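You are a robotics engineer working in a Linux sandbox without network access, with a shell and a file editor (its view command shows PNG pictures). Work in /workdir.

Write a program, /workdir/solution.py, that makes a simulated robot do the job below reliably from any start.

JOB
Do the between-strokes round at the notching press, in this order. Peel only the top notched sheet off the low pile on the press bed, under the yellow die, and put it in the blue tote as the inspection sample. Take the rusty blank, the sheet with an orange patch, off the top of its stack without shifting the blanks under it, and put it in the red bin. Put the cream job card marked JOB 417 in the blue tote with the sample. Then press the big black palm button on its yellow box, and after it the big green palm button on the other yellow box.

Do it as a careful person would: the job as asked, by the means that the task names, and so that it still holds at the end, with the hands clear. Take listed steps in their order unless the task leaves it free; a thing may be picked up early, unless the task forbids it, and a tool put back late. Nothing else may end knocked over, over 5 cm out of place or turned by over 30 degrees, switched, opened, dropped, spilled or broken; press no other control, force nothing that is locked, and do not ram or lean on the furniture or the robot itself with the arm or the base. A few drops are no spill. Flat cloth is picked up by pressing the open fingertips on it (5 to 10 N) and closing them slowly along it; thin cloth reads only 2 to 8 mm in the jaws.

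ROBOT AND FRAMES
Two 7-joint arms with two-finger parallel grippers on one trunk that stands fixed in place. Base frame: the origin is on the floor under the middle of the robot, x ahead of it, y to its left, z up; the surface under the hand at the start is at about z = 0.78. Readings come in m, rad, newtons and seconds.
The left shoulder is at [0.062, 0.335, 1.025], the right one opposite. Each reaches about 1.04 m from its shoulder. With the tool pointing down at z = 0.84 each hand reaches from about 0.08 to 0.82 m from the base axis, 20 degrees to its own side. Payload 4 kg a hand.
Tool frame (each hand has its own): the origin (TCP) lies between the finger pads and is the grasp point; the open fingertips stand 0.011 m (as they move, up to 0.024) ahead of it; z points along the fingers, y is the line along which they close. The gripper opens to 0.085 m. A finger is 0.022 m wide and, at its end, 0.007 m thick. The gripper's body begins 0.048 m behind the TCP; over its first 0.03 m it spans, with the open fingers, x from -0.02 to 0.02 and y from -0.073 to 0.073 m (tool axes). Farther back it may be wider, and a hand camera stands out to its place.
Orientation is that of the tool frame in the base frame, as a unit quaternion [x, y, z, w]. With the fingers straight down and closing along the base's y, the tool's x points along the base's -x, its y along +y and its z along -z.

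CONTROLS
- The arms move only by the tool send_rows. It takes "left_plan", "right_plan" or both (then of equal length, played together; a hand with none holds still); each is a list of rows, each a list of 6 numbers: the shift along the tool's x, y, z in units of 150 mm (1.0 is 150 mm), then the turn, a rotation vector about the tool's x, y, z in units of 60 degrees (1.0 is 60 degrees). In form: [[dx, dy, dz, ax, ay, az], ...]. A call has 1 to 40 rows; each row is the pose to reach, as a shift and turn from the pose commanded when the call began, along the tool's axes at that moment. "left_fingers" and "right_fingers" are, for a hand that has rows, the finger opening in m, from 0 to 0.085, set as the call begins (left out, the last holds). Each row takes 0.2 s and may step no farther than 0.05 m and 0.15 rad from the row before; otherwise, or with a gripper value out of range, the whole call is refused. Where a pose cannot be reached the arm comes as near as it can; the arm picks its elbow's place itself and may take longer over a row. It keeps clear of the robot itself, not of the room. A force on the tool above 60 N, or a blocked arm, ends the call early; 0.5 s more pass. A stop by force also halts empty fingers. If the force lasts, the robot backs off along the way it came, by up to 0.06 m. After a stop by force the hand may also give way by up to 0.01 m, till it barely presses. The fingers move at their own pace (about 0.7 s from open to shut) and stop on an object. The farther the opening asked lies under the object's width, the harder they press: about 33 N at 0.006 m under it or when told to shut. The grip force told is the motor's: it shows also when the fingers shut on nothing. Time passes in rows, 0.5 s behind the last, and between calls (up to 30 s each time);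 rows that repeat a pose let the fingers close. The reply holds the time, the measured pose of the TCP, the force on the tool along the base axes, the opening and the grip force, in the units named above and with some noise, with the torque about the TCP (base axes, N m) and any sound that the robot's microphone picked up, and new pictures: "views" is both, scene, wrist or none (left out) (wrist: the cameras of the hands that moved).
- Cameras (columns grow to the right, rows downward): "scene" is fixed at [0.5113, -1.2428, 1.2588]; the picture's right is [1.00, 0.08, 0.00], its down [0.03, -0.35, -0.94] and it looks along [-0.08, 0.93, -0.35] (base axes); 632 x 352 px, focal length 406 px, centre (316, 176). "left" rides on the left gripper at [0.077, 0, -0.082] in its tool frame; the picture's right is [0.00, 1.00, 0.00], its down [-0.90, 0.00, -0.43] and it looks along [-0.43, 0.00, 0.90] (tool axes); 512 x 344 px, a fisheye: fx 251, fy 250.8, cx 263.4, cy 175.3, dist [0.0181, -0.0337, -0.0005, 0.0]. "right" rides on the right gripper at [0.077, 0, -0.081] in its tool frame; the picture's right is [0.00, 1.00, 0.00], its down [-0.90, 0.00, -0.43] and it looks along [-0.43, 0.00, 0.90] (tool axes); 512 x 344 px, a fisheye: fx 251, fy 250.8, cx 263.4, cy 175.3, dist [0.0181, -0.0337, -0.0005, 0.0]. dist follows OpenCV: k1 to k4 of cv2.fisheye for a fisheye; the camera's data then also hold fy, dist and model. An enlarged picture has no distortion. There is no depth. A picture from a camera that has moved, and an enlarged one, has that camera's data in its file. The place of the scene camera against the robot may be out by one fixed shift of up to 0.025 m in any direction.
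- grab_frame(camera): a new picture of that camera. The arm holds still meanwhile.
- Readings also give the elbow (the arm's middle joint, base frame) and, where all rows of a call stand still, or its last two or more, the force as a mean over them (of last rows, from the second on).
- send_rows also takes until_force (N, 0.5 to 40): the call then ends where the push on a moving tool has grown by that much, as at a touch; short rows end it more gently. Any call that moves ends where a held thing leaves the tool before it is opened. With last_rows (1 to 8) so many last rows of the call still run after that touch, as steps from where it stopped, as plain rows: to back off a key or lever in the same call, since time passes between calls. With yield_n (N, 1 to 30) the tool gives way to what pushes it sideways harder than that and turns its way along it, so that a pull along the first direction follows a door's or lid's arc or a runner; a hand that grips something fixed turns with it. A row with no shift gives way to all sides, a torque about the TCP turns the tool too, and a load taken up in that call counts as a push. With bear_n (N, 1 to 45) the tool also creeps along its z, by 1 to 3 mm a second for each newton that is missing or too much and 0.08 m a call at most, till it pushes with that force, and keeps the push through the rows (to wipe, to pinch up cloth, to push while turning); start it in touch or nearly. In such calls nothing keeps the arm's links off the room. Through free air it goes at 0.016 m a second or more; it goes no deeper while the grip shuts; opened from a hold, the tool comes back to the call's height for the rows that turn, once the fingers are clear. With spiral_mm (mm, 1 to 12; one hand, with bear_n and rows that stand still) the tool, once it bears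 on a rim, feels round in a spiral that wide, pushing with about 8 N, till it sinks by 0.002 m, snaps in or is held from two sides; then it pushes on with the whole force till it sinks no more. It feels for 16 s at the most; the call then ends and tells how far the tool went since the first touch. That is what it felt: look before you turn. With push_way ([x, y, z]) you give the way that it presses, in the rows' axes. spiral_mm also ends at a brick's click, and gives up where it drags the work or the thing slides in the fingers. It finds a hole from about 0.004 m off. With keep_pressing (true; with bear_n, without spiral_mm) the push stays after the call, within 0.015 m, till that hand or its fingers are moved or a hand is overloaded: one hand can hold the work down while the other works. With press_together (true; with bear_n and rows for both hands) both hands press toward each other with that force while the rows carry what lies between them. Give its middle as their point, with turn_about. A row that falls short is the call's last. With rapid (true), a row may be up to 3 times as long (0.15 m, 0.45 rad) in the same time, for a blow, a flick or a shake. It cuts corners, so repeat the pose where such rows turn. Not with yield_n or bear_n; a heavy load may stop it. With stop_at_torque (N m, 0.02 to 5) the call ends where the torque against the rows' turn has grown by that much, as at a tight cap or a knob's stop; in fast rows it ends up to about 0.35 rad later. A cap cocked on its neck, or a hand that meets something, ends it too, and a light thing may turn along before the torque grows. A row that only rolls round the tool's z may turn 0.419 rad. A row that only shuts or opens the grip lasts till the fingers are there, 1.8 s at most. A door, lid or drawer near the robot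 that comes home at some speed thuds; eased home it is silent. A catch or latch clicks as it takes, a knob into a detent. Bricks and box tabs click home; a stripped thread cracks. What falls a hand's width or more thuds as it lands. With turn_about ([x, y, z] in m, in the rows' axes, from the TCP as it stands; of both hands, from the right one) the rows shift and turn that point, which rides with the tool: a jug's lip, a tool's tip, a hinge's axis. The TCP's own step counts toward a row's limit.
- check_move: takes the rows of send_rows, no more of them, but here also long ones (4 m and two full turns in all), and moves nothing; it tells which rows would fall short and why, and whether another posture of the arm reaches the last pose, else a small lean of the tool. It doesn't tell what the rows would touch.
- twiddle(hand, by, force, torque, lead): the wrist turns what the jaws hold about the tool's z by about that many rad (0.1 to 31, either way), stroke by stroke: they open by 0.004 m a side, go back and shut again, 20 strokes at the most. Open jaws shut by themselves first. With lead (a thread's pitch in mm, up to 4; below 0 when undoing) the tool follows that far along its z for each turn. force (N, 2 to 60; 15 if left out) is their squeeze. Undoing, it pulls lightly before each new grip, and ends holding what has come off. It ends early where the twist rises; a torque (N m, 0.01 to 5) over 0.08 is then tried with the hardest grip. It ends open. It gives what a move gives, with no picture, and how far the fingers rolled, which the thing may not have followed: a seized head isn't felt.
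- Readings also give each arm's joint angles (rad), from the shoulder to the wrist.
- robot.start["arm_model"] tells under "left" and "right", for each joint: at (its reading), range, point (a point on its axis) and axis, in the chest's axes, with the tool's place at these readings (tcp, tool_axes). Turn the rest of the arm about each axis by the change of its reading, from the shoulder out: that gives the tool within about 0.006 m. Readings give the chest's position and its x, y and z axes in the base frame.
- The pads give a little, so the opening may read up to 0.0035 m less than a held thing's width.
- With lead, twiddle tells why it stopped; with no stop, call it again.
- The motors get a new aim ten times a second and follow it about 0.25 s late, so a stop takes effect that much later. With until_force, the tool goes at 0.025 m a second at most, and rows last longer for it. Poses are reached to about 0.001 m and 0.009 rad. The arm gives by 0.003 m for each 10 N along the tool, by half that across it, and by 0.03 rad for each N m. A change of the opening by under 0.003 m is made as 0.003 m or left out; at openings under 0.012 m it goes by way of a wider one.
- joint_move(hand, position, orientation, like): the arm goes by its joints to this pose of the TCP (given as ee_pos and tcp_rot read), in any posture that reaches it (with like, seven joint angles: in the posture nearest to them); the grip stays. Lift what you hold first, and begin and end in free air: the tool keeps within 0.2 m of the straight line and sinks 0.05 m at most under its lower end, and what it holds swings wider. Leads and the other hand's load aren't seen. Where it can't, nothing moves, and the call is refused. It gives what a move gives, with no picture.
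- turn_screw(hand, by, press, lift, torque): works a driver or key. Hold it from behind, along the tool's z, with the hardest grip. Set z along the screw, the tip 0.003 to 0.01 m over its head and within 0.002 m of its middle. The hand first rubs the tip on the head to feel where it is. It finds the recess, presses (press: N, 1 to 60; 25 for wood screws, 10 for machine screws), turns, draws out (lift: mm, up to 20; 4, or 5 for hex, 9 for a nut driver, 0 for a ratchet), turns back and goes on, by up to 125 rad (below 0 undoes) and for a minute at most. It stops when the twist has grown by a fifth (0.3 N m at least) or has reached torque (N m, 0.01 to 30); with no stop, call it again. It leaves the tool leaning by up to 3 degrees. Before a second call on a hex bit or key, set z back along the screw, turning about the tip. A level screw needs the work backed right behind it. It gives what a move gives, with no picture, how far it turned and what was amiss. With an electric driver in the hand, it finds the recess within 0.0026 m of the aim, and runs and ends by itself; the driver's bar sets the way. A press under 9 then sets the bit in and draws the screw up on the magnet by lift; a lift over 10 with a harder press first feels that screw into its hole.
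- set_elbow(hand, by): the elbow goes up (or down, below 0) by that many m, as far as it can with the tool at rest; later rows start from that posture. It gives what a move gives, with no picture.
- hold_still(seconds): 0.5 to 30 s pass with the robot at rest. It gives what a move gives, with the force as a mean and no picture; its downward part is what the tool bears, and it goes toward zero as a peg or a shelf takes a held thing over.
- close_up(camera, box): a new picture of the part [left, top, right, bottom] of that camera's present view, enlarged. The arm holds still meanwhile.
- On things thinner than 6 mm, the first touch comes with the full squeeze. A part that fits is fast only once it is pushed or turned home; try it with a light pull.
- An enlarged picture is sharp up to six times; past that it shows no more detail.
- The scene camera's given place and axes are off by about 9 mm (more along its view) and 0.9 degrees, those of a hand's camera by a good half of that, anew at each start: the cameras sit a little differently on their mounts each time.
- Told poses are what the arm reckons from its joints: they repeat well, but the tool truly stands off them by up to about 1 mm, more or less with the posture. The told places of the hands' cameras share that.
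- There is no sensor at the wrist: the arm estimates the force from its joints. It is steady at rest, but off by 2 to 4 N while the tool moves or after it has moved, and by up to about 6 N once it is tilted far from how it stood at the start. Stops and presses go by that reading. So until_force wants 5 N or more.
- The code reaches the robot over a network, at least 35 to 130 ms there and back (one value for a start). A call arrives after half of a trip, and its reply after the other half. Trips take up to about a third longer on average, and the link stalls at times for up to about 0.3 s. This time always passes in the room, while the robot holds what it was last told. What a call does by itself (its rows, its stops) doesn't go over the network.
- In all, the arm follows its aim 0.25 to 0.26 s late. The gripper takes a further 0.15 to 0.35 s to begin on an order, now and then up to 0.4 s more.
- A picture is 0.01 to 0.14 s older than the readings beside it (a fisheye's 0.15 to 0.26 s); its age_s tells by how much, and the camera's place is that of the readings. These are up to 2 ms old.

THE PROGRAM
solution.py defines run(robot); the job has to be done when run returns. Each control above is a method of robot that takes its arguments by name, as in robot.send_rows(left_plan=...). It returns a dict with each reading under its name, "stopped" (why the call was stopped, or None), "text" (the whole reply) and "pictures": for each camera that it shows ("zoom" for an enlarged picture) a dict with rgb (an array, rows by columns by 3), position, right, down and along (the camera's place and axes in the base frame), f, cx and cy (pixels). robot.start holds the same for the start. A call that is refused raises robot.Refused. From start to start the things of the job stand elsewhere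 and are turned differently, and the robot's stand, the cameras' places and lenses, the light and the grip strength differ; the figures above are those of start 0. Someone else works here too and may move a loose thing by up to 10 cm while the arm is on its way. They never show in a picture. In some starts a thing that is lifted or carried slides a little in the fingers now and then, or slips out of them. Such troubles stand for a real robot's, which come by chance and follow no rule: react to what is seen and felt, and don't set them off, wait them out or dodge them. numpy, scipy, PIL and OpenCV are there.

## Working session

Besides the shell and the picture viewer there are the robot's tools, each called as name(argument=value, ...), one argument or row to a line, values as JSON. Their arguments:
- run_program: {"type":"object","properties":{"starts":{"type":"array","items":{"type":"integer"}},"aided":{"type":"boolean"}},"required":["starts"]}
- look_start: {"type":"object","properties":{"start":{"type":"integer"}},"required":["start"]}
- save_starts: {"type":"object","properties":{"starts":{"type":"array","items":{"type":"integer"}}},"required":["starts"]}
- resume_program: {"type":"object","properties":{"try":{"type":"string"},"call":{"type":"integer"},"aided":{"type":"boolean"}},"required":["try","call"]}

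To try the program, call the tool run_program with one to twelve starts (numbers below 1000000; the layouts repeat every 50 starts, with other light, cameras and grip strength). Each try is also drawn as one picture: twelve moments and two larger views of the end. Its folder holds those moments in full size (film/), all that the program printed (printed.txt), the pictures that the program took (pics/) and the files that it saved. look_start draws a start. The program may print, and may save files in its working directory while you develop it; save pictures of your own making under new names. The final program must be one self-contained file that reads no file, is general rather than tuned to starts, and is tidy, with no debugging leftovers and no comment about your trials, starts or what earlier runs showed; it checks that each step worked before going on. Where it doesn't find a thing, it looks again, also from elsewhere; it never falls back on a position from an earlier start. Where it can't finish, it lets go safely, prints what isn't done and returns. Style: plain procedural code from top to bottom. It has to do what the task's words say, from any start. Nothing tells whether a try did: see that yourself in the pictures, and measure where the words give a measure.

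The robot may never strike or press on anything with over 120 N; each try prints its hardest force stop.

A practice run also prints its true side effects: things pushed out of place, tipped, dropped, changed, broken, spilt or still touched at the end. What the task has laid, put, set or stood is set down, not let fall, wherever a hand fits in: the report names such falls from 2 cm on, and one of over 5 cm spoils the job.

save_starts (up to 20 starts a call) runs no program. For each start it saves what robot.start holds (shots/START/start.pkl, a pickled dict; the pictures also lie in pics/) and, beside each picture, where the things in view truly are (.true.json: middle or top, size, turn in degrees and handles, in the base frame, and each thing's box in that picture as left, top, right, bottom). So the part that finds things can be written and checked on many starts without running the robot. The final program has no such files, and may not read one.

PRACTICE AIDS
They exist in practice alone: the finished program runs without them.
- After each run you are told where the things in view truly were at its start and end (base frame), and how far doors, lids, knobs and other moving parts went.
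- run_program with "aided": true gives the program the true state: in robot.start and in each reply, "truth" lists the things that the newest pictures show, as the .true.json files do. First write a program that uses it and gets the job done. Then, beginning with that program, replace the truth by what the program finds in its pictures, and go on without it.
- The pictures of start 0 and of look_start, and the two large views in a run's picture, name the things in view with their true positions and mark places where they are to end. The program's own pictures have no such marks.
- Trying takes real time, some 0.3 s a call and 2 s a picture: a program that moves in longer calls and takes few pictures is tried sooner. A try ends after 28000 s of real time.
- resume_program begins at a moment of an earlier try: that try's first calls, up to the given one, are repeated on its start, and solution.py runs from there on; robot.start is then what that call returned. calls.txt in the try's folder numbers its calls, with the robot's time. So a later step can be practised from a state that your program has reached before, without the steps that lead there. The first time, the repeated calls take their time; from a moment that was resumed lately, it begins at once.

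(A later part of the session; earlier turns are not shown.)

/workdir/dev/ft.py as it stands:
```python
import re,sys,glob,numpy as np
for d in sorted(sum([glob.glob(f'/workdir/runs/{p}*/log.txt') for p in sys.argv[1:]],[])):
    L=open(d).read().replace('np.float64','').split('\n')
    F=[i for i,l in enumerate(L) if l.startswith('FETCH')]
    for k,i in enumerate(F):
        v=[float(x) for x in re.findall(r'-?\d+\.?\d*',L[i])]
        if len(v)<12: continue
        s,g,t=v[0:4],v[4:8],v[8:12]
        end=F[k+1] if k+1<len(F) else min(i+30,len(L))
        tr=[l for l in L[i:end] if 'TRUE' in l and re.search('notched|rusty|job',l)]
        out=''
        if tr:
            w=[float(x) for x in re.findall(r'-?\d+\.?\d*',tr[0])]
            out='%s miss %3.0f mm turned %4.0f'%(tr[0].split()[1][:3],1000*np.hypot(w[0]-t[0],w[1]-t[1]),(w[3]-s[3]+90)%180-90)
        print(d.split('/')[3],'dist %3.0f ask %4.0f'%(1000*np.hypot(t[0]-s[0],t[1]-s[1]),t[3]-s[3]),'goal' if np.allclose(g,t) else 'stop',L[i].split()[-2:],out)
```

run_program(
  starts=[347,313,335,348,337],
  aided=true,
)

```text
start 347: the program ran to its end; ended at 448 s after 173 calls; force stops 0; side effects: none; picture: runs/072_start347/film.png
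truly, at the start (base frame, m): notched sheet middle [0.819, -0.153, 0.787], turned -77.0 degrees; dispatch tote middle [0.343, -0.564, 0.84], turned 153.0 degrees; rusty blank middle [0.702, 0.284, 0.88], turned -90.0 degrees; reject bin middle [0.29, 0.22, 0.842], turned -166.0 degrees; job card middle [0.3, -0.162, 0.811], turned -90.0 degrees; black palm button middle [0.535, 0.03, 0.849], slid to -0.0 (shut 0.0, open 0.006); green palm button middle [0.535, -0.35, 0.849], slid to -0.0 (shut 0.0, open 0.006); counter reset button middle [0.515, 0.205, 0.852], slid to -0.0 (shut 0.0, open 0.005); mode selector middle [0.53, 0.3, 0.854], turned to 0.0 degrees (shut 0.0, open 60.0); sanding block middle [0.3, -0.162, 0.795], turned -90.0 degrees; stop button middle [0.52, 0.365, 0.852], slid to -0.0 (shut 0.0, open 0.005)
truly, at the end (base frame, m): notched sheet middle [0.569, -0.152, 0.78], turned -142.0 degrees; dispatch tote middle [0.343, -0.564, 0.84], turned 153.0 degrees; rusty blank middle [0.702, 0.284, 0.88], turned -90.0 degrees; reject bin middle [0.29, 0.22, 0.842], turned -166.0 degrees; job card middle [0.3, -0.162, 0.811], turned -90.0 degrees; black palm button middle [0.535, 0.03, 0.849], slid to -0.0 (shut 0.0, open 0.006); green palm button middle [0.535, -0.35, 0.849], slid to -0.0 (shut 0.0, open 0.006); big spanner middle [0.255, 0.724, 0.785], turned -88.0 degrees; marker pen middle [0.35, 0.7, 0.789], turned -82.0 degrees; sanding block middle [0.3, -0.162, 0.795], turned -90.0 degrees
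truly, parts that move: black palm button slides from 0 (shut) to 6 (open) mm: -0 at the start, -0 to -0 on the way, -0 at the end; green palm button slides from 0 (shut) to 6 (open) mm: -0 at the start, -0 to -0 on the way, -0 at the end; counter reset button slides from 0 (shut) to 5 (open) mm: -0 at the start, -0 to -0 on the way, -0 at the end; mode selector turns from 0 (shut) to 60 (open) degrees: 0 at the start, 0 to 0 on the way, 0 at the end; stop button slides from 0 (shut) to 5 (open) mm: -0 at the start, -0 to -0 on the way, -0 at the end; start button slides from 0 (shut) to 5 (open) mm: -0 at the start, -0 to -0 on the way, -0 at the end; emergency stop knob slides from 0 (shut) to 8 (open) mm: 0 at the start, 0 to 0 on the way, 0 at the end; mains isolator turns from 0 (shut) to 90 (open) degrees: 90 at the start, 90 to 90 on the way, 90 at the end
The round is done.

start 313: the program ran to its end; ended at 518 s after 215 calls; force stops 0; side effects: job card is still touched; picture: runs/072_start313/film.png
truly, at the start (base frame, m): notched sheet middle [0.869, -0.153, 0.787], turned -77.0 degrees; dispatch tote middle [0.419, -0.61, 0.84], turned 151.0 degrees; rusty blank middle [0.752, 0.284, 0.88], turned -90.0 degrees; reject bin middle [0.404, 0.153, 0.843], turned -151.0 degrees; job card middle [0.35, -0.222, 0.811], turned -90.0 degrees; black palm button middle [0.585, 0.03, 0.849], slid to -0.0 (shut 0.0, open 0.006); green palm button middle [0.585, -0.35, 0.849], slid to -0.0 (shut 0.0, open 0.006); counter reset button middle [0.565, 0.205, 0.852], slid to -0.0 (shut 0.0, open 0.005); sanding block middle [0.35, -0.222, 0.795], turned -90.0 degrees; mode selector middle [0.58, 0.3, 0.854], turned to 0.0 degrees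 (shut 0.0, open 60.0)
truly, at the end (base frame, m): notched sheet middle [0.443, -0.604, 0.784], turned 153.0 degrees; dispatch tote middle [0.419, -0.61, 0.84], turned 151.0 degrees; rusty blank middle [0.752, 0.284, 0.88], turned -90.0 degrees; reject bin middle [0.404, 0.153, 0.843], turned -151.0 degrees; job card middle [0.15, -0.295, 0.741], turned 123.0 degrees; black palm button middle [0.585, 0.03, 0.849], slid to -0.0 (shut 0.0, open 0.006); green palm button middle [0.585, -0.35, 0.849], slid to -0.0 (shut 0.0, open 0.006); mains isolator middle [0.48, -0.83, 0.863], turned to 90.0 degrees (shut 0.0, open 90.0); big spanner middle [0.305, 0.724, 0.785], turned -88.0 degrees; marker pen middle [0.4, 0.7, 0.789], turned -82.0 degrees
truly, parts that move: black palm button slides from 0 (shut) to 6 (open) mm: -0 at the start, -0 to -0 on the way, -0 at the end; green palm button slides from 0 (shut) to 6 (open) mm: -0 at the start, -0 to -0 on the way, -0 at the end; counter reset button slides from 0 (shut) to 5 (open) mm: -0 at the start, -0 to -0 on the way, -0 at the end; mode selector turns from 0 (shut) to 60 (open) degrees: 0 at the start, 0 to 0 on the way, 0 at the end; stop button slides from 0 (shut) to 5 (open) mm: -0 at the start, -0 to -0 on the way, -0 at the end; start button slides from 0 (shut) to 5 (open) mm: -0 at the start, -0 to -0 on the way, -0 at the end; emergency stop knob slides from 0 (shut) to 8 (open) mm: 0 at the start, 0 to 0 on the way, 0 at the end; mains isolator turns from 0 (shut) to 90 (open) degrees: 90 at the start, 90 to 90 on the way, 90 at the end
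The round is done.

start 335: the program ran to its end; ended at 477 s after 193 calls; force stops 0; side effects: none; picture: runs/072_start335/film.png
truly, at the start (base frame, m): notched sheet middle [0.869, -0.003, 0.787], turned -77.0 degrees; dispatch tote middle [0.433, -0.445, 0.84], turned 63.0 degrees; rusty blank middle [0.752, 0.434, 0.88], turned -90.0 degrees; reject bin middle [0.385, 0.191, 0.842], turned -61.0 degrees; job card middle [0.35, -0.018, 0.811], turned -90.0 degrees; black palm button middle [0.585, 0.18, 0.849], slid to -0.0 (shut 0.0, open 0.006); green palm button middle [0.585, -0.2, 0.849], slid to -0.0 (shut 0.0, open 0.006)
truly, at the end (base frame, m): notched sheet middle [0.607, 0.001, 0.78], turned -138.0 degrees; dispatch tote middle [0.433, -0.445, 0.84], turned 63.0 degrees; rusty blank middle [0.752, 0.434, 0.88], turned -90.0 degrees; reject bin middle [0.39, 0.255, 0.843], turned -62.0 degrees; job card middle [0.35, -0.018, 0.811], turned -90.0 degrees; black palm button middle [0.585, 0.18, 0.849], slid to -0.0 (shut 0.0, open 0.006); green palm button middle [0.585, -0.2, 0.849], slid to -0.0 (shut 0.0, open 0.006); mains isolator middle [0.48, -0.68, 0.863], turned to 90.0 degrees (shut 0.0, open 90.0); sanding block middle [0.35, -0.018, 0.795], turned -90.0 degrees
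truly, parts that move: black palm button slides from 0 (shut) to 6 (open) mm: -0 at the start, -0 to -0 on the way, -0 at the end; green palm button slides from 0 (shut) to 6 (open) mm: -0 at the start, -0 to -0 on the way, -0 at the end; counter reset button slides from 0 (shut) to 5 (open) mm: -0 at the start, -0 to -0 on the way, -0 at the end; mode selector turns from 0 (shut) to 60 (open) degrees: 0 at the start, 0 to 0 on the way, 0 at the end; stop button slides from 0 (shut) to 5 (open) mm: -0 at the start, -0 to -0 on the way, -0 at the end; start button slides from 0 (shut) to 5 (open) mm: -0 at the start, -0 to -0 on the way, -0 at the end; emergency stop knob slides from 0 (shut) to 8 (open) mm: 0 at the start, 0 to 0 on the way, 0 at the end; mains isolator turns from 0 (shut) to 90 (open) degrees: 90 at the start, 90 to 90 on the way, 90 at the end
The round is done.

start 348: the program ran to its end; ended at 517 s after 201 calls; force stops 0; side effects: notched was dropped, not set down; notched sheet was let fall 29 cm into its place; picture: runs/072_start348/film.png
truly, at the start (base frame, m): notched sheet middle [0.819, -0.203, 0.787], turned -77.0 degrees; dispatch tote middle [0.355, -0.646, 0.84], turned 7.0 degrees; rusty blank middle [0.702, 0.234, 0.88], turned -90.0 degrees; reject bin middle [0.332, -0.002, 0.842], turned -110.0 degrees; job card middle [0.3, -0.28, 0.811], turned -90.0 degrees; black palm button middle [0.535, -0.02, 0.849], slid to -0.0 (shut 0.0, open 0.006); green palm button middle [0.535, -0.4, 0.849], slid to -0.0 (shut 0.0, open 0.006); counter reset button middle [0.515, 0.155, 0.852], slid to -0.0 (shut 0.0, open 0.005); mode selector middle [0.53, 0.25, 0.854], turned to 0.0 degrees (shut 0.0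, open 60.0); steel blank middle [0.702, 0.234, 0.879], turned -91.0 degrees; steel blank middle [0.703, 0.234, 0.877], turned -91.0 degrees; steel blank middle [0.701, 0.235, 0.875], turned -92.0 degrees; steel blank middle [0.702, 0.235, 0.876], turned -91.0 degrees; strapped blank bundle middle [0.703, 0.236, 0.859], turned -92.0 degrees; strapped blank bundle middle [0.703, 0.236, 0.828], turned -92.0 degrees; stop button middle [0.52, 0.315, 0.852], slid to -0.0 (shut 0.0, open 0.005)
truly, at the end (base frame, m): notched sheet middle [0.574, -0.2, 0.78], turned -144.0 degrees; dispatch tote middle [0.355, -0.646, 0.84], turned 7.0 degrees; rusty blank middle [0.702, 0.234, 0.88], turned -90.0 degrees; reject bin middle [0.332, -0.002, 0.842], turned -110.0 degrees; job card middle [0.3, -0.28, 0.811], turned -90.0 degrees; black palm button middle [0.535, -0.02, 0.849], slid to -0.0 (shut 0.0, open 0.006); green palm button middle [0.535, -0.4, 0.849], slid to -0.0 (shut 0.0, open 0.006); big spanner middle [0.255, 0.674, 0.785], turned -88.0 degrees; marker pen middle [0.35, 0.65, 0.789], turned -82.0 degrees; shank nut middle [0.939, -0.249, 1.039], turned to 0.0 degrees (shut 0.0, open 360.0); sanding block middle [0.3, -0.28, 0.795], turned -90.0 degrees
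truly, parts that move: black palm button slides from 0 (shut) to 6 (open) mm: -0 at the start, -0 to -0 on the way, -0 at the end; green palm button slides from 0 (shut) to 6 (open) mm: -0 at the start, -0 to -0 on the way, -0 at the end; counter reset button slides from 0 (shut) to 5 (open) mm: -0 at the start, -0 to -0 on the way, -0 at the end; mode selector turns from 0 (shut) to 60 (open) degrees: 0 at the start, 0 to 0 on the way, 0 at the end; stop button slides from 0 (shut) to 5 (open) mm: -0 at the start, -0 to -0 on the way, -0 at the end; start button slides from 0 (shut) to 5 (open) mm: -0 at the start, -0 to -0 on the way, -0 at the end; emergency stop knob slides from 0 (shut) to 8 (open) mm: 0 at the start, 0 to 0 on the way, 0 at the end; mains isolator turns from 0 (shut) to 90 (open) degrees: 90 at the start, 90 to 90 on the way, 90 at the end
The round is done.

start 337: the program ran to its end; ended at 475 s after 185 calls; force stops 0; side effects: none; picture: runs/072_start337/film.png
truly, at the start (base frame, m): notched sheet middle [0.819, -0.153, 0.787], turned -77.0 degrees; dispatch tote middle [0.36, -0.458, 0.84], turned -147.0 degrees; rusty blank middle [0.702, 0.284, 0.88], turned -90.0 degrees; reject bin middle [0.338, 0.315, 0.842], turned -98.0 degrees; job card middle [0.3, 0.013, 0.811], turned -90.0 degrees; black palm button middle [0.535, 0.03, 0.849], slid to -0.0 (shut 0.0, open 0.006); green palm button middle [0.535, -0.35, 0.849], slid to -0.0 (shut 0.0, open 0.006); counter reset button middle [0.515, 0.205, 0.852], slid to -0.0 (shut 0.0, open 0.005); mode selector middle [0.53, 0.3, 0.854], turned to 0.0 degrees (shut 0.0, open 60.0); sanding block middle [0.3, 0.013, 0.795], turned -90.0 degrees; stop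 button middle [0.52, 0.365, 0.852], slid to -0.0 (shut 0.0, open 0.005)
truly, at the end (base frame, m): notched sheet middle [0.367, -0.435, 0.784], turned -145.0 degrees; dispatch tote middle [0.36, -0.458, 0.84], turned -147.0 degrees; rusty blank middle [0.702, 0.284, 0.88], turned -90.0 degrees; reject bin middle [0.338, 0.315, 0.842], turned -98.0 degrees; job card middle [0.3, 0.013, 0.811], turned -90.0 degrees; black palm button middle [0.535, 0.03, 0.849], slid to -0.0 (shut 0.0, open 0.006); green palm button middle [0.535, -0.35, 0.849], slid to -0.0 (shut 0.0, open 0.006); big spanner middle [0.255, 0.724, 0.785], turned -88.0 degrees; marker pen middle [0.35, 0.7, 0.789], turned -82.0 degrees
truly, parts that move: black palm button slides from 0 (shut) to 6 (open) mm: -0 at the start, -0 to -0 on the way, -0 at the end; green palm button slides from 0 (shut) to 6 (open) mm: -0 at the start, -0 to -0 on the way, -0 at the end; counter reset button slides from 0 (shut) to 5 (open) mm: -0 at the start, -0 to -0 on the way, -0 at the end; mode selector turns from 0 (shut) to 60 (open) degrees: 0 at the start, 0 to 0 on the way, 0 at the end; stop button slides from 0 (shut) to 5 (open) mm: -0 at the start, -0 to -0 on the way, -0 at the end; start button slides from 0 (shut) to 5 (open) mm: -0 at the start, -0 to -0 on the way, -0 at the end; emergency stop knob slides from 0 (shut) to 8 (open) mm: 0 at the start, 0 to 0 on the way, 0 at the end; mains isolator turns from 0 (shut) to 90 (open) degrees: 90 at the start, 90 to 90 on the way, 90 at the end
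The round is done.
```

```bash
cd /workdir; ls; ls runs | tail -5; python dev/ft.py 072; grep -h "FAILED\|RECOVERED\|DROP" runs/072/*/printed.txt
```

```text
backup
dev
log.txt
pics
runs
shots
solution.py
src
start0
tab.py
072_start313
072_start335
072_start337
072_start347
072_start348
072_start313 dist 187 ask  -81 stop ['right', '0'] not miss  22 mm turned  -52
072_start313 dist  39 ask  -15 stop ['right', '270'] not miss   6 mm turned  -11
072_start313 dist  34 ask  -10 stop ['right', '0'] not miss   7 mm turned   -6
072_start313 dist  25 ask  -15 goal ['right', '0'] not miss   3 mm turned   -9
072_start335 dist  77 ask  -34 stop ['right', '0'] not miss  25 mm turned  -14
072_start335 dist  22 ask    0 stop ['right', '0'] 
072_start335 dist 119 ask  -54 goal ['right', '0'] not miss  30 mm turned  -22
072_start335 dist  31 ask  -16 stop ['right', '0'] not miss   9 mm turned   -8
072_start335 dist  52 ask  -24 goal ['left', '270'] not miss  13 mm turned  -12
072_start335 dist   9 ask    0 stop ['left', '270'] not miss   2 mm turned    0
072_start337 dist  78 ask  -32 stop ['right', '0'] not miss  20 mm turned  -13
072_start337 dist  48 ask    0 stop ['right', '0'] 
072_start337 dist 119 ask  -48 goal ['right', '0'] not miss  13 mm turned  -32
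072_start337 dist   9 ask   -8 stop ['right', '0'] not miss   1 mm turned   -3
072_start337 dist  21 ask  -12 goal ['right', '0'] not miss   1 mm turned   -8
072_start347 dist  68 ask  -33 stop ['right', '0'] not miss  17 mm turned  -16
072_start347 dist 107 ask  -51 goal ['right', '0'] not miss  24 mm turned  -28
072_start347 dist  23 ask  -12 stop ['right', '270'] not miss   7 mm turned   -5
072_start347 dist  14 ask   -9 stop ['right', '0'] not miss   3 mm turned   -3
072_start347 dist  17 ask    0 stop ['right', '0'] not miss   4 mm turned   -1
072_start347 dist  28 ask  -15 goal ['right', '0'] not miss   6 mm turned   -7
072_start348 dist  77 ask  -34 stop ['right', '180'] not miss  12 mm turned  -20
072_start348 dist  52 ask  -24 stop ['right', '0'] not miss  10 mm turned  -14
072_start348 dist  30 ask  -16 stop ['right', '270'] not miss   4 mm turned   -9
072_start348 dist  19 ask  -12 stop ['right', '270'] not miss   5 mm turned   -6
072_start348 dist  16 ask   -9 stop ['right', '270'] not miss   5 mm turned   -4
072_start348 dist  27 ask  -15 goal ['right', '0'] not miss   5 mm turned   -9grep: runs/072/*/printed.txt: No such file or directory
```

```bash
cd /workdir; cat src/p3.py
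```

```text
# ---------------------------------------------------------------- taking a flat thing

def facing(flat, angle):
    """The flat's centre, its own heading nearest to angle, and its size along and across that."""
    at, long_side = places[flat["name"]]
    quarters = round((angle - long_side) / 90)
    length, width = flat["size"][::-1] if quarters % 2 else flat["size"]
    return at, long_side + 90 * quarters, length, width


def grip_pose(grip, far_edge, angle, tilt, pitch=None, spare=0.0):
    """Tool pose with the flat tilted up about its far edge and the pads sloping by pitch.

    The near edge rests on the lower pad and the upper fingertip on the flat's face,
    with the jaws spare wider than that.
    """
    pads = tilted(angle, tilt if pitch is None else pitch)
    skew = np.radians(grip["skew"])
    along, across = pads @ [np.cos(skew), np.sin(skew), 0], pads[:, 2] * grip["roll"]
    gape = 0.0 if pitch is None else grip["depth"] * np.tan(np.radians(pitch - tilt))
    near_edge = far_edge + tilted(angle, tilt) @ [-grip["length"], grip["offset"], 0]
    tip = near_edge + pads @ [grip["depth"] - 0.011 * abs(np.sin(skew)), 0.012 * np.sin(skew), (gape - spare) / 2]
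    return tip - along * tip_ahead(gape), np.column_stack([np.cross(across, along), across, along])


def jaw_gape(grip):
    return grip["depth"] * np.tan(np.radians(grip["pitch"])) + JAW_PLAY


def view_pose(flat, at, angle):
    """Pose from which the hand's camera sees the whole flat, also once it is slid out."""
    back = facing(flat, angle)[2] / 2 + flat["standoff"]
    return at - back * heading(angle) + 0.11 * UP, camera_up(angle, flat["lean"])


def slide_pose(flat, at, angle):
    """Pose that puts both fingertips on the flat, well over its support."""
    rotation = camera_up(angle, flat["lean"])
    return at + flat["spot"] * heading(angle) - rotation @ [-0.011, 0, tip_ahead(flat["spread"])], rotation


def pinch_way(grip, at, angle):
    """Poses from the side of the overhanging flat to the pinch."""
    pinch = grip_pose(grip, at + heading(angle) * grip["length"] / 2, angle, 0, grip["pitch"], JAW_PLAY)
    back = pinch[0] - (grip["depth"] + 0.01) * tilted(angle, grip["pitch"])[:, 0] + 0.005 * UP
    return [(back + 0.09 * UP, pinch[1]), (back, pinch[1]), raised(pinch, 0.005), pinch]


def standing_way(grip, at, angle):
    """Poses that stand the pinched flat on its far edge at this place and then take it deeper."""
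    stand = grip_pose(grip, at - 0.002 * UP, angle, 90)
    return [grip_pose(grip, at + 0.03 * UP, angle, 68), raised(stand, 0.03), stand,
            raised(stand, grip["depth"] - grip["hold"])]


def taking_way(flat, grip, remaining):
    """The poses to look at the flat, slide it by remaining and take hold of it, and their clearance."""
    at, angle, _, _ = facing(flat, grip["angle"])
    view, slide = view_pose(flat, at, angle), slide_pose(flat, at, angle)
    back = -remaining * heading(angle)
    pinch = [raised(view, 0.04)] + pinch_way(grip, at + back, angle)
    stand = standing_way(grip, at, angle) if grip["hold"] > grip["depth"] else []
    gap = min(clearance([view, slide, (slide[0] + back, slide[1])], flat["spread"], target="bench"),
              clearance(between(view, pinch, 0.03, 0.3) + stand, jaw_gape(grip)))
    return [view, slide] + pinch + stand, gap


def grip_choices(flat, wanted, remaining):
    """(cost, grip, way) of the pinches at one edge that keep clear; off its middle only where that is cheaper."""
    _, angle, length, width = facing(flat, wanted)
    choices = []
    for skew, roll in itertools.product((0, 20, 40, 60), (1, -1)):
        cheapest = np.inf
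        for offset, pitch in itertools.product((0, -0.1, 0.1, -0.2, 0.2, -0.3, 0.3), flat["pitches"]):
            cost = 0.004 * (pitch - flat["pitches"][0]) ** 3 + 0.05 * skew + 6 * abs(offset)
            if cost < cheapest:
                grip = dict(angle=angle, length=length, width=width, depth=flat["depth"], hold=flat["hold"],
                            pitch=pitch, roll=roll, skew=skew * roll, offset=offset * width)
                way, gap = taking_way(flat, grip, remaining)
                if cost + crowding(gap) < cheapest:
                    cheapest = cost + crowding(gap)
                    choices.append((cheapest, grip, way))
    return choices


def plan_grip(flat, box, angles, remaining):
    """The easiest grip, if any, with its hand and way, with which the flat can also be set down in the box."""
    choices = [choice for angle in angles for choice in grip_choices(flat, angle, remaining)]
    best = np.inf, None, None
    for (cost, grip, way), hand in itertools.product(sorted(choices, key=lambda choice: choice[0]), SIDE):
        way = [overhead(hand, way[0])] + way
        arm = postures(hand, way) if cost + 1.8 < best[0] and hand in flat["hands"] else []
        placings = plan_placings(dict(grip, hand=hand), box) if arm and cost + arm[0][0] + 1.2 < best[0] else []
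        if placings and cost + arm[0][0] + placings[0][0] < best[0]:
            best = cost + arm[0][0] + placings[0][0], dict(grip, hand=hand), way
    note("GRIP", best[1] and [best[1][k] for k in "hand angle pitch roll skew offset".split()], best[0])
    return best[1:]


def unmoved(name, before, distance):
    at, angle = places[name]
    return np.linalg.norm(at - before[0]) < distance and abs(angle - before[1]) < 8


def inspect(flat):
    """Measure the flat, and the boxes near it, from close by."""
    hand = flat["hands"][0]
    at, angle, _, _ = facing(flat, 0)
    view = raised(view_pose(flat, at, angle), 0.02)
    use_only(hand)
    travel(hand, [overhead(hand, view), view])
    locate([look(hand)], (TOTE, BIN))
    move(hand, [view])
    find_at_home(look(hand), flat, angle)


def approach(flat, box):
    """Bring a hand to where it sees the flat closely; returns a grip that suits things as they lie now."""
    name = flat["name"]
    for _ in range(4):
        planned = places[name]
        grip, way = plan_grip(flat, box, flat["edges"], flat["slide"])
        if not grip:
            inspect(flat)
            continue
        hand = grip["hand"]
        use_only(hand)
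        travel(hand, way)
        locate([look(hand)], [TOTE, BIN] + [CARD] * (flat is CARD))
        way, gap = taking_way(flat, grip, flat["slide"])
        if not unmoved(name, planned, 0.03) or gap < 0.001:
            continue
        move(hand, way[:1], fingers=flat["spread"])
        if not find_at_home(look(hand), flat, grip["angle"]):
            search(name, flat, flat["hands"])
        elif taking_way(flat, grip, flat["slide"])[1] > 0.001:
            return grip
    raise RuntimeError(f"no way was found to take the {name}")


def slide_to(hand, flat, now, goal, angle):
    """Press the fingertips on the flat and draw it to the goal, turning it from one heading to the other."""
    at = places[flat["name"]][0]
    pose = slide_pose(flat, at, now)
    end = slide_pose(flat, goal + flat["lag"] * (goal - at) / np.linalg.norm(goal - at), angle)
    move(hand, [(pose[0] - 0.03 * heading(now) + 0.04 * UP, pose[1]), raised(pose, 0.01)], settle=2)
    touch(hand, pose, 0.005, 0.006)
    push = dict(bear_n=flat["press"], push_way=(pose[1].T @ -UP).tolist(), settle=2)
    send(hand, [(tool(hand)[0], pose[1])], **push)
    send(hand, [(tool(hand)[0] + end[0] - pose[0], end[1])], step=0.004, **push)
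    send(hand, [(tool(hand)[0] + 0.025 * UP, end[1])], step=0.015, settle=0)


def draw_out(flat, grip):
    """Slide the flat until it squarely overhangs the support on which it lay at home; tells whether it does."""
    hand, name = grip["hand"], flat["name"]
    for _ in range(6):
        angle = grip["angle"]
        goal = grip["home"] - flat["slide"] * heading(angle)
        at, now, _, _ = facing(flat, angle)
        along, across, _ = np.abs((at - goal) @ turned(UP, angle))
        if along < 0.0025 and across < flat["leeway"] and abs(now - angle) < 4:
            return True
        slide_to(hand, flat, now, goal, angle)
        move(hand, [view_pose(flat, grip["home"], angle)])
        remember(name, goal + 0.3 * (at - goal), places[name][1] + 0.8 * (angle - now))
        view = look(hand)
        locate([view], (TOTE, BIN))
        if not find_flat(view, flat, angle, NEAR) and not find_astray(view, flat, grip):
            break
        if flat is CARD:
            follow_cork(view, grip)
    return False


def pinch_up(flat, grip):
    """Close the jaws on the overhanging edge and tilt the flat up into them; tells whether it is held."""
    hand, (at, angle, length, _) = grip["hand"], facing(flat, grip["angle"])
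    way = pinch_way(grip, at, angle)
    move(hand, [raised(tool(hand), 0.04)] + way[:2], fingers=jaw_gape(grip))
    move(hand, way[2:3], step=0.01)
    # The upper fingertip holds the flat down, or the closing jaws would squirt it away.
    sink = touch(hand, way[3], 0.003, 0.007) - flat["preload"]
    pressed = raised(way[3], sink)
    send(hand, [pressed], settle=2)
    send(hand, [pressed], start=pressed, fingers=0, settle=2)
    far_edge, pitch = at + heading(angle) * length / 2, grip["pitch"]
    if flat["name"] == CARD["name"]:
        # Tilted slowly, the card would push its light block along.
        arc = [grip_pose(grip, far_edge + 0.02 * UP - 0.008 * heading(angle), angle, pitch)]
        call("send_rows", **{hand + "_plan": as_rows(pressed, arc * 3)}, rapid=True)
    else:
        arc = [grip_pose(grip, far_edge + 0.004 * share * heading(angle) + (1 - share) * sink * UP,
                         angle, pitch * share, pitch) for share in np.arange(1, 17) / 16]
        send(hand, arc, start=pressed)
    if holding(hand) and opening(hand) < flat["thickest"]:
        return take_deeper(grip)
    if opening(hand) >= flat["thickest"]:
        send(hand, arc[len(arc) // 4:][::-1], step=0.01)
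    send(hand, [tool(hand)], fingers=jaw_gape(grip), settle=3)
    send(hand, [(tool(hand)[0] + way[1][0] - way[3][0], way[1][1]), way[0]], step=0.015)
    return False


def take_deeper(grip):
    """Stand a flat that is pinched by little on its support and take a deeper hold; tells whether it is held."""
    hand, way = grip["hand"], standing_way(grip, grip["home"], grip["angle"])
    if grip["hold"] > grip["depth"] and not send(hand, way[:2]) and holding(hand):
        lower(hand, way[2], 0.019, 0.002)
        send(hand, [tool(hand)], fingers=JAW_PLAY, settle=3)
        send(hand, way[3:], step=0.01)
        send(hand, [tool(hand)], fingers=0, settle=3)
    return holding(hand)


def find_again(flat, grip):
    """Measure the flat on its support; tells whether it is there and faces the way that the grip needs."""
    hand, home, angle = grip["hand"], grip["home"], grip["angle"]
    pose = view_pose(flat, home, angle)
    use_only(hand)
    travel(hand, [overhead(hand, pose), pose] + pinch_way(grip, home - flat["slide"] * heading(angle), angle))
    move(hand, [pose], fingers=flat["spread"])
    view = look(hand)
    found = find_astray(view, flat, grip)
    if found and flat is CARD:
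        follow_cork(view, grip)
    return found and facing(flat, angle)[2] == grip["length"]


# ---------------------------------------------------------------- fetching a flat that fell on the bench

def fallen(flat):
    """The flat as it is to be found and handled on the bench."""
    return dict(flat, fallen=True, top=BENCH + 0.002, least=0.85, hands=list(SIDE), standoff=0.047, lean=75,
                spread=min(flat["size"][1] - 0.026, 0.085), spot=0, slide=0, leeway=0.003)


def sweep_gap(flat, start, end):
    """How closely the flat, once under way, passes anything on the bench between two places."""
    outline = itertools.product(*(np.linspace(-side / 2, side / 2, 9) for side in flat["size"]), [0], [0])
    path = between((start[0], turned(UP, start[1])), [(end[0], turned(UP, end[1]))], 0.015, 0.2)
    return swept_gap(np.array(list(outline)), path[1:] or path, "bench")


def can_turn(start, end):
    """Whether a drag is long enough for its turn: a flat follows the fingers round only while it slides."""
    return abs(end[1] - start[1]) < 4 + 450 * np.linalg.norm(end[0] - start[0])


def plan_drag(flat, start, end):
    """The easiest hand, if any, side of the flat and way with which it is slid between two places."""
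    best = np.inf, None
    for side, hand in itertools.product((0, 90, 180, 270), SIDE):
        ends = [slide_pose(flat, at, angle + side) for at, angle in (start, end)]
        cost = crowding(clearance(between(ends[0], ends, 0.02, 0.2), flat["spread"], target="bench"))
        way = [overhead(hand, ends[0]), *ends]
        arm = postures(hand, way) if cost < best[0] else []
        if arm and cost + arm[0][0] < best[0]:
            best = cost + arm[0][0], (hand, side, way)
    return best[1]


def next_drag(flat, goal):
    """The next place on the flat's way to the goal, which may lead round a corner, and the drag to it."""
    start = places[flat["name"]]
    field = level_grid(places["black"][0] * [1, 1, 0] + [-0.11, 0, goal[0][2]], 0, (0.3, 1.2), 0.02).reshape(-1, 3)
    detours = np.linalg.norm(field - start[0], axis=1) + np.linalg.norm(field - goal[0], axis=1)
    stops = [goal, *itertools.product(field[np.argsort(detours)[:400]], np.linspace(start[1], goal[1], 3))]
    stops = [stop for stop in stops if can_turn(start, stop) and can_turn(stop, goal)]
    for margin, stop in itertools.product((0.006, 0, -0.006), stops):
        if sweep_gap(flat, start, stop) > margin and sweep_gap(flat, stop, goal) > margin:
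            drag = plan_drag(flat, start, stop)
            if drag and plan_drag(flat, stop, goal):
                return stop, drag
    raise RuntimeError(f"the fallen {flat['name']} cannot be slid to the bench's edge")


def edge_grip(flat, box):
    """A place between the palm buttons where a corner of the flat stands out over the bench, and a grip for it.

    The hand comes from beyond the bench's far edge, and its upper fingertip bears just inside that edge.
    """
    name, (at, now), angle = flat["name"], places[flat["name"]], 120
    ends = sorted((now + (angle + turn - now + 90) % 180 - 90 for turn in (0, 90)), key=lambda end: abs(end - now))
    for y, end, pitch in itertools.product((-0.17, -0.19, -0.15), ends, flat["pitches"][:-3:-1]):
        places[name] = at, end
        _, _, length, width = facing(flat, angle)
        grip = dict(hand="right", angle=angle, length=length, width=width, depth=flat["depth"], hold=flat["hold"],
                    pitch=pitch, roll=-1, skew=-20, offset=-0.2 * width)
        fingertip = places["black"][0] * [1, 1, 0] + [BENCH_EDGE - 0.007, y, flat["top"]]
        inward = [length / 2 - flat["depth"] / np.cos(np.radians(pitch)), 0.2 * width - 0.005, 0]
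        goal = places[name] = fingertip + turned(UP, angle) @ inward, end
        way, gap = taking_way(flat, grip, 0)
        places[name] = at, now
        if gap > 0.002 and sweep_gap(flat, goal, goal) > 0.004 and postures("right", way) and plan_placings(grip, box):
            return goal, dict(grip, home=goal[0])
    raise RuntimeError(f"there is no room to take the fallen {name}")


def fetch(hand, flat, box):
    """Find the flat on the bench and slide it to the edge; returns a grip for it there."""
    name, view = flat["name"], look(hand)
    if not locate([view], [flat]):
        view = search(name, flat, flat["hands"])
    locate([view], (CORK, TOTE, BIN))
    goal, grip = edge_grip(flat, box)
    for _ in range(6):
        if unmoved(name, goal, 0.02):
            return grip
        stop, (hand, side, way) = next_drag(flat, goal)
        note("FETCH", places[name], goal, stop, hand, side)
        use_only(hand)
        travel(hand, way)
        move(hand, way[:1], fingers=flat["spread"])
        slide_to(hand, flat, places[name][1] + side, stop[0], stop[1] + side)
        remember(name, *stop)
        locate([search(name, flat, [hand] + flat["hands"])], (CORK, TOTE, BIN))
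    raise RuntimeError(f"the fallen {name} would not slide")


# ---------------------------------------------------------------- setting it down

def placing_way(grip, box, quarter, tilt):
    """Poses from above the box to the flat's far edge on its floor, and the way out."""
    grip = dict(grip, depth=grip["hold"])
    at, long_side = places[box["name"]]
    angle = long_side + 90 * quarter
    reach = min(box["floor"][quarter % 2] / 2 - 0.007, grip["length"] / 2 + 0.05)
    slack = (box["floor"][1 - quarter % 2] - grip["width"]) / 2 - 0.008
    aside = np.clip(grip["skew"] * 0.0008, -slack, slack)
    far_edge = at * [1, 1, 0] + (BENCH + 0.004) * UP + reach * heading(angle) + aside * heading(angle + 90)
    entry = far_edge - min(0.035, reach) * heading(angle)
    steep = max(tilt, 80)
    above, down = grip_pose(grip, entry, angle, steep), grip_pose(grip, far_edge, angle, tilt)
    out = down[0] - (grip["depth"] + 0.015) * tilted(angle, tilt)[:, 0], down[1]
    return [raised(above, 1.17 - above[0][2]), raised(above, box["top"] - BENCH + 0.025), raised(above, 0.05),
            raised(down, 0.035), down, out, raised(out, 0.1)]


def plan_placings(grip, box):
    """(cost, grip as the flat will lie, side of the box, tilt), cheapest first."""
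    flipped = dict(grip, roll=-grip["roll"], skew=-grip["skew"], offset=-grip["offset"])
    options = []
    for quarter, (extra, held) in itertools.product(range(4), ((0, grip), (1, flipped))):
        along, across = box["floor"][::-1] if quarter % 2 else box["floor"]
        if grip["length"] > along - 0.01 or grip["width"] > across - 0.02:
            continue
        costs = {}
        for tilt in range(34, 83, 4):
            way = placing_way(held, box, quarter, tilt)
            costs[tilt] = tilt / 40 + crowding(min(clearance(between(way[1], way[2:5], 0.02, 0.1), 0),
                                                   clearance(between(way[4], way[4:], 0.02, 0.1), 0.016)))
        for tilt in sorted(costs, key=costs.get)[:4:3]:
            arm = np.isfinite(costs[tilt]) and postures(grip["hand"], placing_way(held, box, quarter, tilt))
            if arm:
                options.append((costs[tilt] + extra + arm[0][0], held, quarter, tilt))
    return sorted(options, key=lambda option: option[0])


def hover(grip, box, options):
    """Bring the held flat over the box, wherever that stands now; returns the placing way."""
    hand, name = grip["hand"], box["name"]
    for _ in range(4):
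        planned = places[name]
        if not options:
            raise RuntimeError(f"the {name} is out of reach")
        _, held, quarter, tilt = options[0]
        note("PUT", quarter, tilt, held["roll"] == grip["roll"], [round(float(o[0]), 2) for o in options])
        travel(hand, placing_way(held, box, quarter, tilt))
        if name not in locate([look(hand)], [box]):
            search(name, box, [hand])
            travel(hand, placing_way(held, box, quarter, tilt))
        if unmoved(name, planned, 0.02):
            return placing_way(held, box, quarter, tilt)
        options = plan_placings(grip, box)
    raise RuntimeError(f"the {name} would not stay in its place")


def set_down(hand, way):
    """Stand the held flat on its far edge, leaning over, and let it go; it may have slid out a little."""
    move(hand, way[1:4], settle=0)
    lift = lower(hand, way[4], 0.033, 0.006)
    send(hand, [tool(hand)], fingers=0.016, settle=3)
    move(hand, [raised(pose, max(lift, 0)) for pose in way[5:]], step=0.015)
    move(hand, way[:1])


def carry(flat, grip, box, options):
    """Lift the held flat clear and set it down in the box; tells whether it stayed in the jaws until there."""
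    hand = grip["hand"]
    for _ in range(3):
        try:
            rise(hand, -heading(grip["angle"]) * (0.02 if flat is SHEET else 0))
            set_down(hand, hover(grip, box, options))
            return True
        except RuntimeError:
            note("TROUBLE", _sys.exc_info()[1])
            if not holding(hand):
                at, angle = places[box["name"]]
                inside = np.all(np.abs((tool(hand)[0] - at) @ turned(UP, angle))[:2] < np.divide(box["mouth"], 2))
                rise(hand)
                return inside
    raise RuntimeError(f"the {flat['name']} could not be set down")


def seen_in(hand, flat, box):
    """Look for the flat in the box, from elsewhere too if need be."""
    if lies_in(look(hand), flat, box):
        return True
    for pitch in (70, 100):
        travel(hand, [(places[box["name"]][0] + 0.2 * UP, camera_up(0, pitch))])
        if lies_in(look(hand), flat, box):
            return True
    return False


def transfer(thing, box):
    """Take the flat thing, and only that, set it down in the box and see that it lies there."""
    flat, grip = thing, approach(thing, box)
    grip["home"], grip["angle"], _, _ = facing(flat, grip["angle"])
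    for _ in range(5):
        state["grip"] = grip
        if draw_out(flat, grip):
            options = plan_placings(grip, box)
            if pinch_up(flat, grip) and carry(flat, grip, box, options) and seen_in(grip["hand"], thing, box):
                return
        if not find_again(flat, grip):
            flat = fallen(thing)
            grip = fetch(grip["hand"], flat, box)
            if not find_again(flat, grip):
                break
    raise RuntimeError(f"the {flat['name']} slipped and could not be taken again")


# ---------------------------------------------------------------- the palm buttons

def button_poses(colour):
    """Poses to look at the button and to touch it with the shut fingers, turned clear of the boxes."""
    top = places[colour][0] * [1, 1, 0] + (BUTTON_TOP + tip_ahead(0)) * UP
    angle = max((0, 30, -30, 60, -60, 90, -90), key=lambda angle: min(
        clearance([(top - 0.008 * UP, camera_up(angle, 90))], 0, target=colour), 0.02))
    return (top - 0.02 * heading(angle) + 0.12 * UP, camera_up(angle, 90)), (top, camera_up(angle, 90))


def push_home(hand, top):
    """Press down in small steps until the button has clicked and sinks no more; tells whether it clicked."""
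    aim = raised(top, 0.006)
    move(hand, [raised(top, 0.05), aim], fingers=0, settle=4)
    idle = state["reply"][hand + "_wrist_force"][2]
    clicked = False
    for depth in np.arange(0.002, 0.028, 0.003):
        height = tool(hand)[0][2]
        stopped = send(hand, [raised(top, -depth)], start=aim)
        aim = raised(top, -depth)
        clicked = clicked or "click" in state["reply"]["text"]
        force = state["reply"][hand + "_wrist_force"][2] - idle
        if stopped or force > 45 or clicked and force > 10 and height - tool(hand)[0][2] < 0.001:
            break
    send(hand, [raised(top, 0.03)], step=0.02, start=None if stopped else aim)
    return clicked


def press_button(colour):
    hand = "left" if places[colour][0][1] > 0 else "right"
    use_only(hand)
    for _ in range(3):
        view, top = button_poses(colour)
        travel(hand, [overhead(hand, view), view, top])
        move(hand, [view], fingers=0.085)
        if colour not in locate([look(hand)], (TOTE, BIN, BUTTON_BOX)):
            search(colour, BUTTON_BOX, [hand])
        elif push_home(hand, button_poses(colour)[1]):
            rise(hand)
            return
    raise RuntimeError(f"the {colour} palm button did not click")


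# ---------------------------------------------------------------- the round

def let_go():
    """Lay whatever a hand still holds on the bare bench, and take both hands up."""
    for hand in SIDE:
        rise(hand)
        if holding(hand) and "grip" in state:
            spot = dict(name=hand + " spot", top=BENCH + 0.04, floor=(0.22, 0.22))
            for _, held, quarter, tilt in plan_placings(state["grip"], spot)[:1]:
                way = placing_way(held, spot, quarter, tilt)
                travel(hand, way)
                set_down(hand, way)


def run(robot):
    state.clear()
    places.clear()
    state.update(robot=robot, reply=robot.start, mounts={hand: np.zeros(6) for hand in SIDE})
    steps = [("the notched sheet into the blue tote", transfer, SHEET, TOTE),
             ("the rusty blank into the red bin", transfer, BLANK, BIN),
             ("the job card into the blue tote", transfer, CARD, TOTE),
             ("pressing the black palm button", press_button, "black"),
             ("pressing the green palm button", press_button, "green")]
    try:
        survey()
        while steps:
            _, action, *things = steps[0]
            action(*things)
            del steps[0]
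        print("The round is done.")
    except (RuntimeError, robot.Refused) as trouble:
        note("FAILED", trouble)
        print(f"Stopped: {trouble}. Not done: {'; '.join(step[0] for step in steps)}.")
        try:
            let_go()
        except (RuntimeError, robot.Refused) as further:
            print(f"The hands could not be cleared: {further}.")
```

```bash
cd /workdir; ls runs/072*; for s in 347 335 348 313 337; do echo == $s; grep -h "FAILED\|RECOVERED\|DROP\|FETCH\|Stopped" runs/072_start$s/printed.txt | cut -c1-260; done
```

```text
runs/072_start313:
calls.txt
film
film.png
log.txt
pics
printed.txt
solution.py
truth.json

runs/072_start335:
calls.txt
film
film.png
log.txt
pics
printed.txt
solution.py
truth.json

runs/072_start337:
calls.txt
film
film.png
log.txt
pics
printed.txt
solution.py
truth.json

runs/072_start347:
calls.txt
film
film.png
log.txt
pics
printed.txt
solution.py
truth.json

runs/072_start348:
calls.txt
film
film.png
log.txt
pics
printed.txt
solution.py
truth.json
== 347
== 335
== 348
== 313
== 337
```

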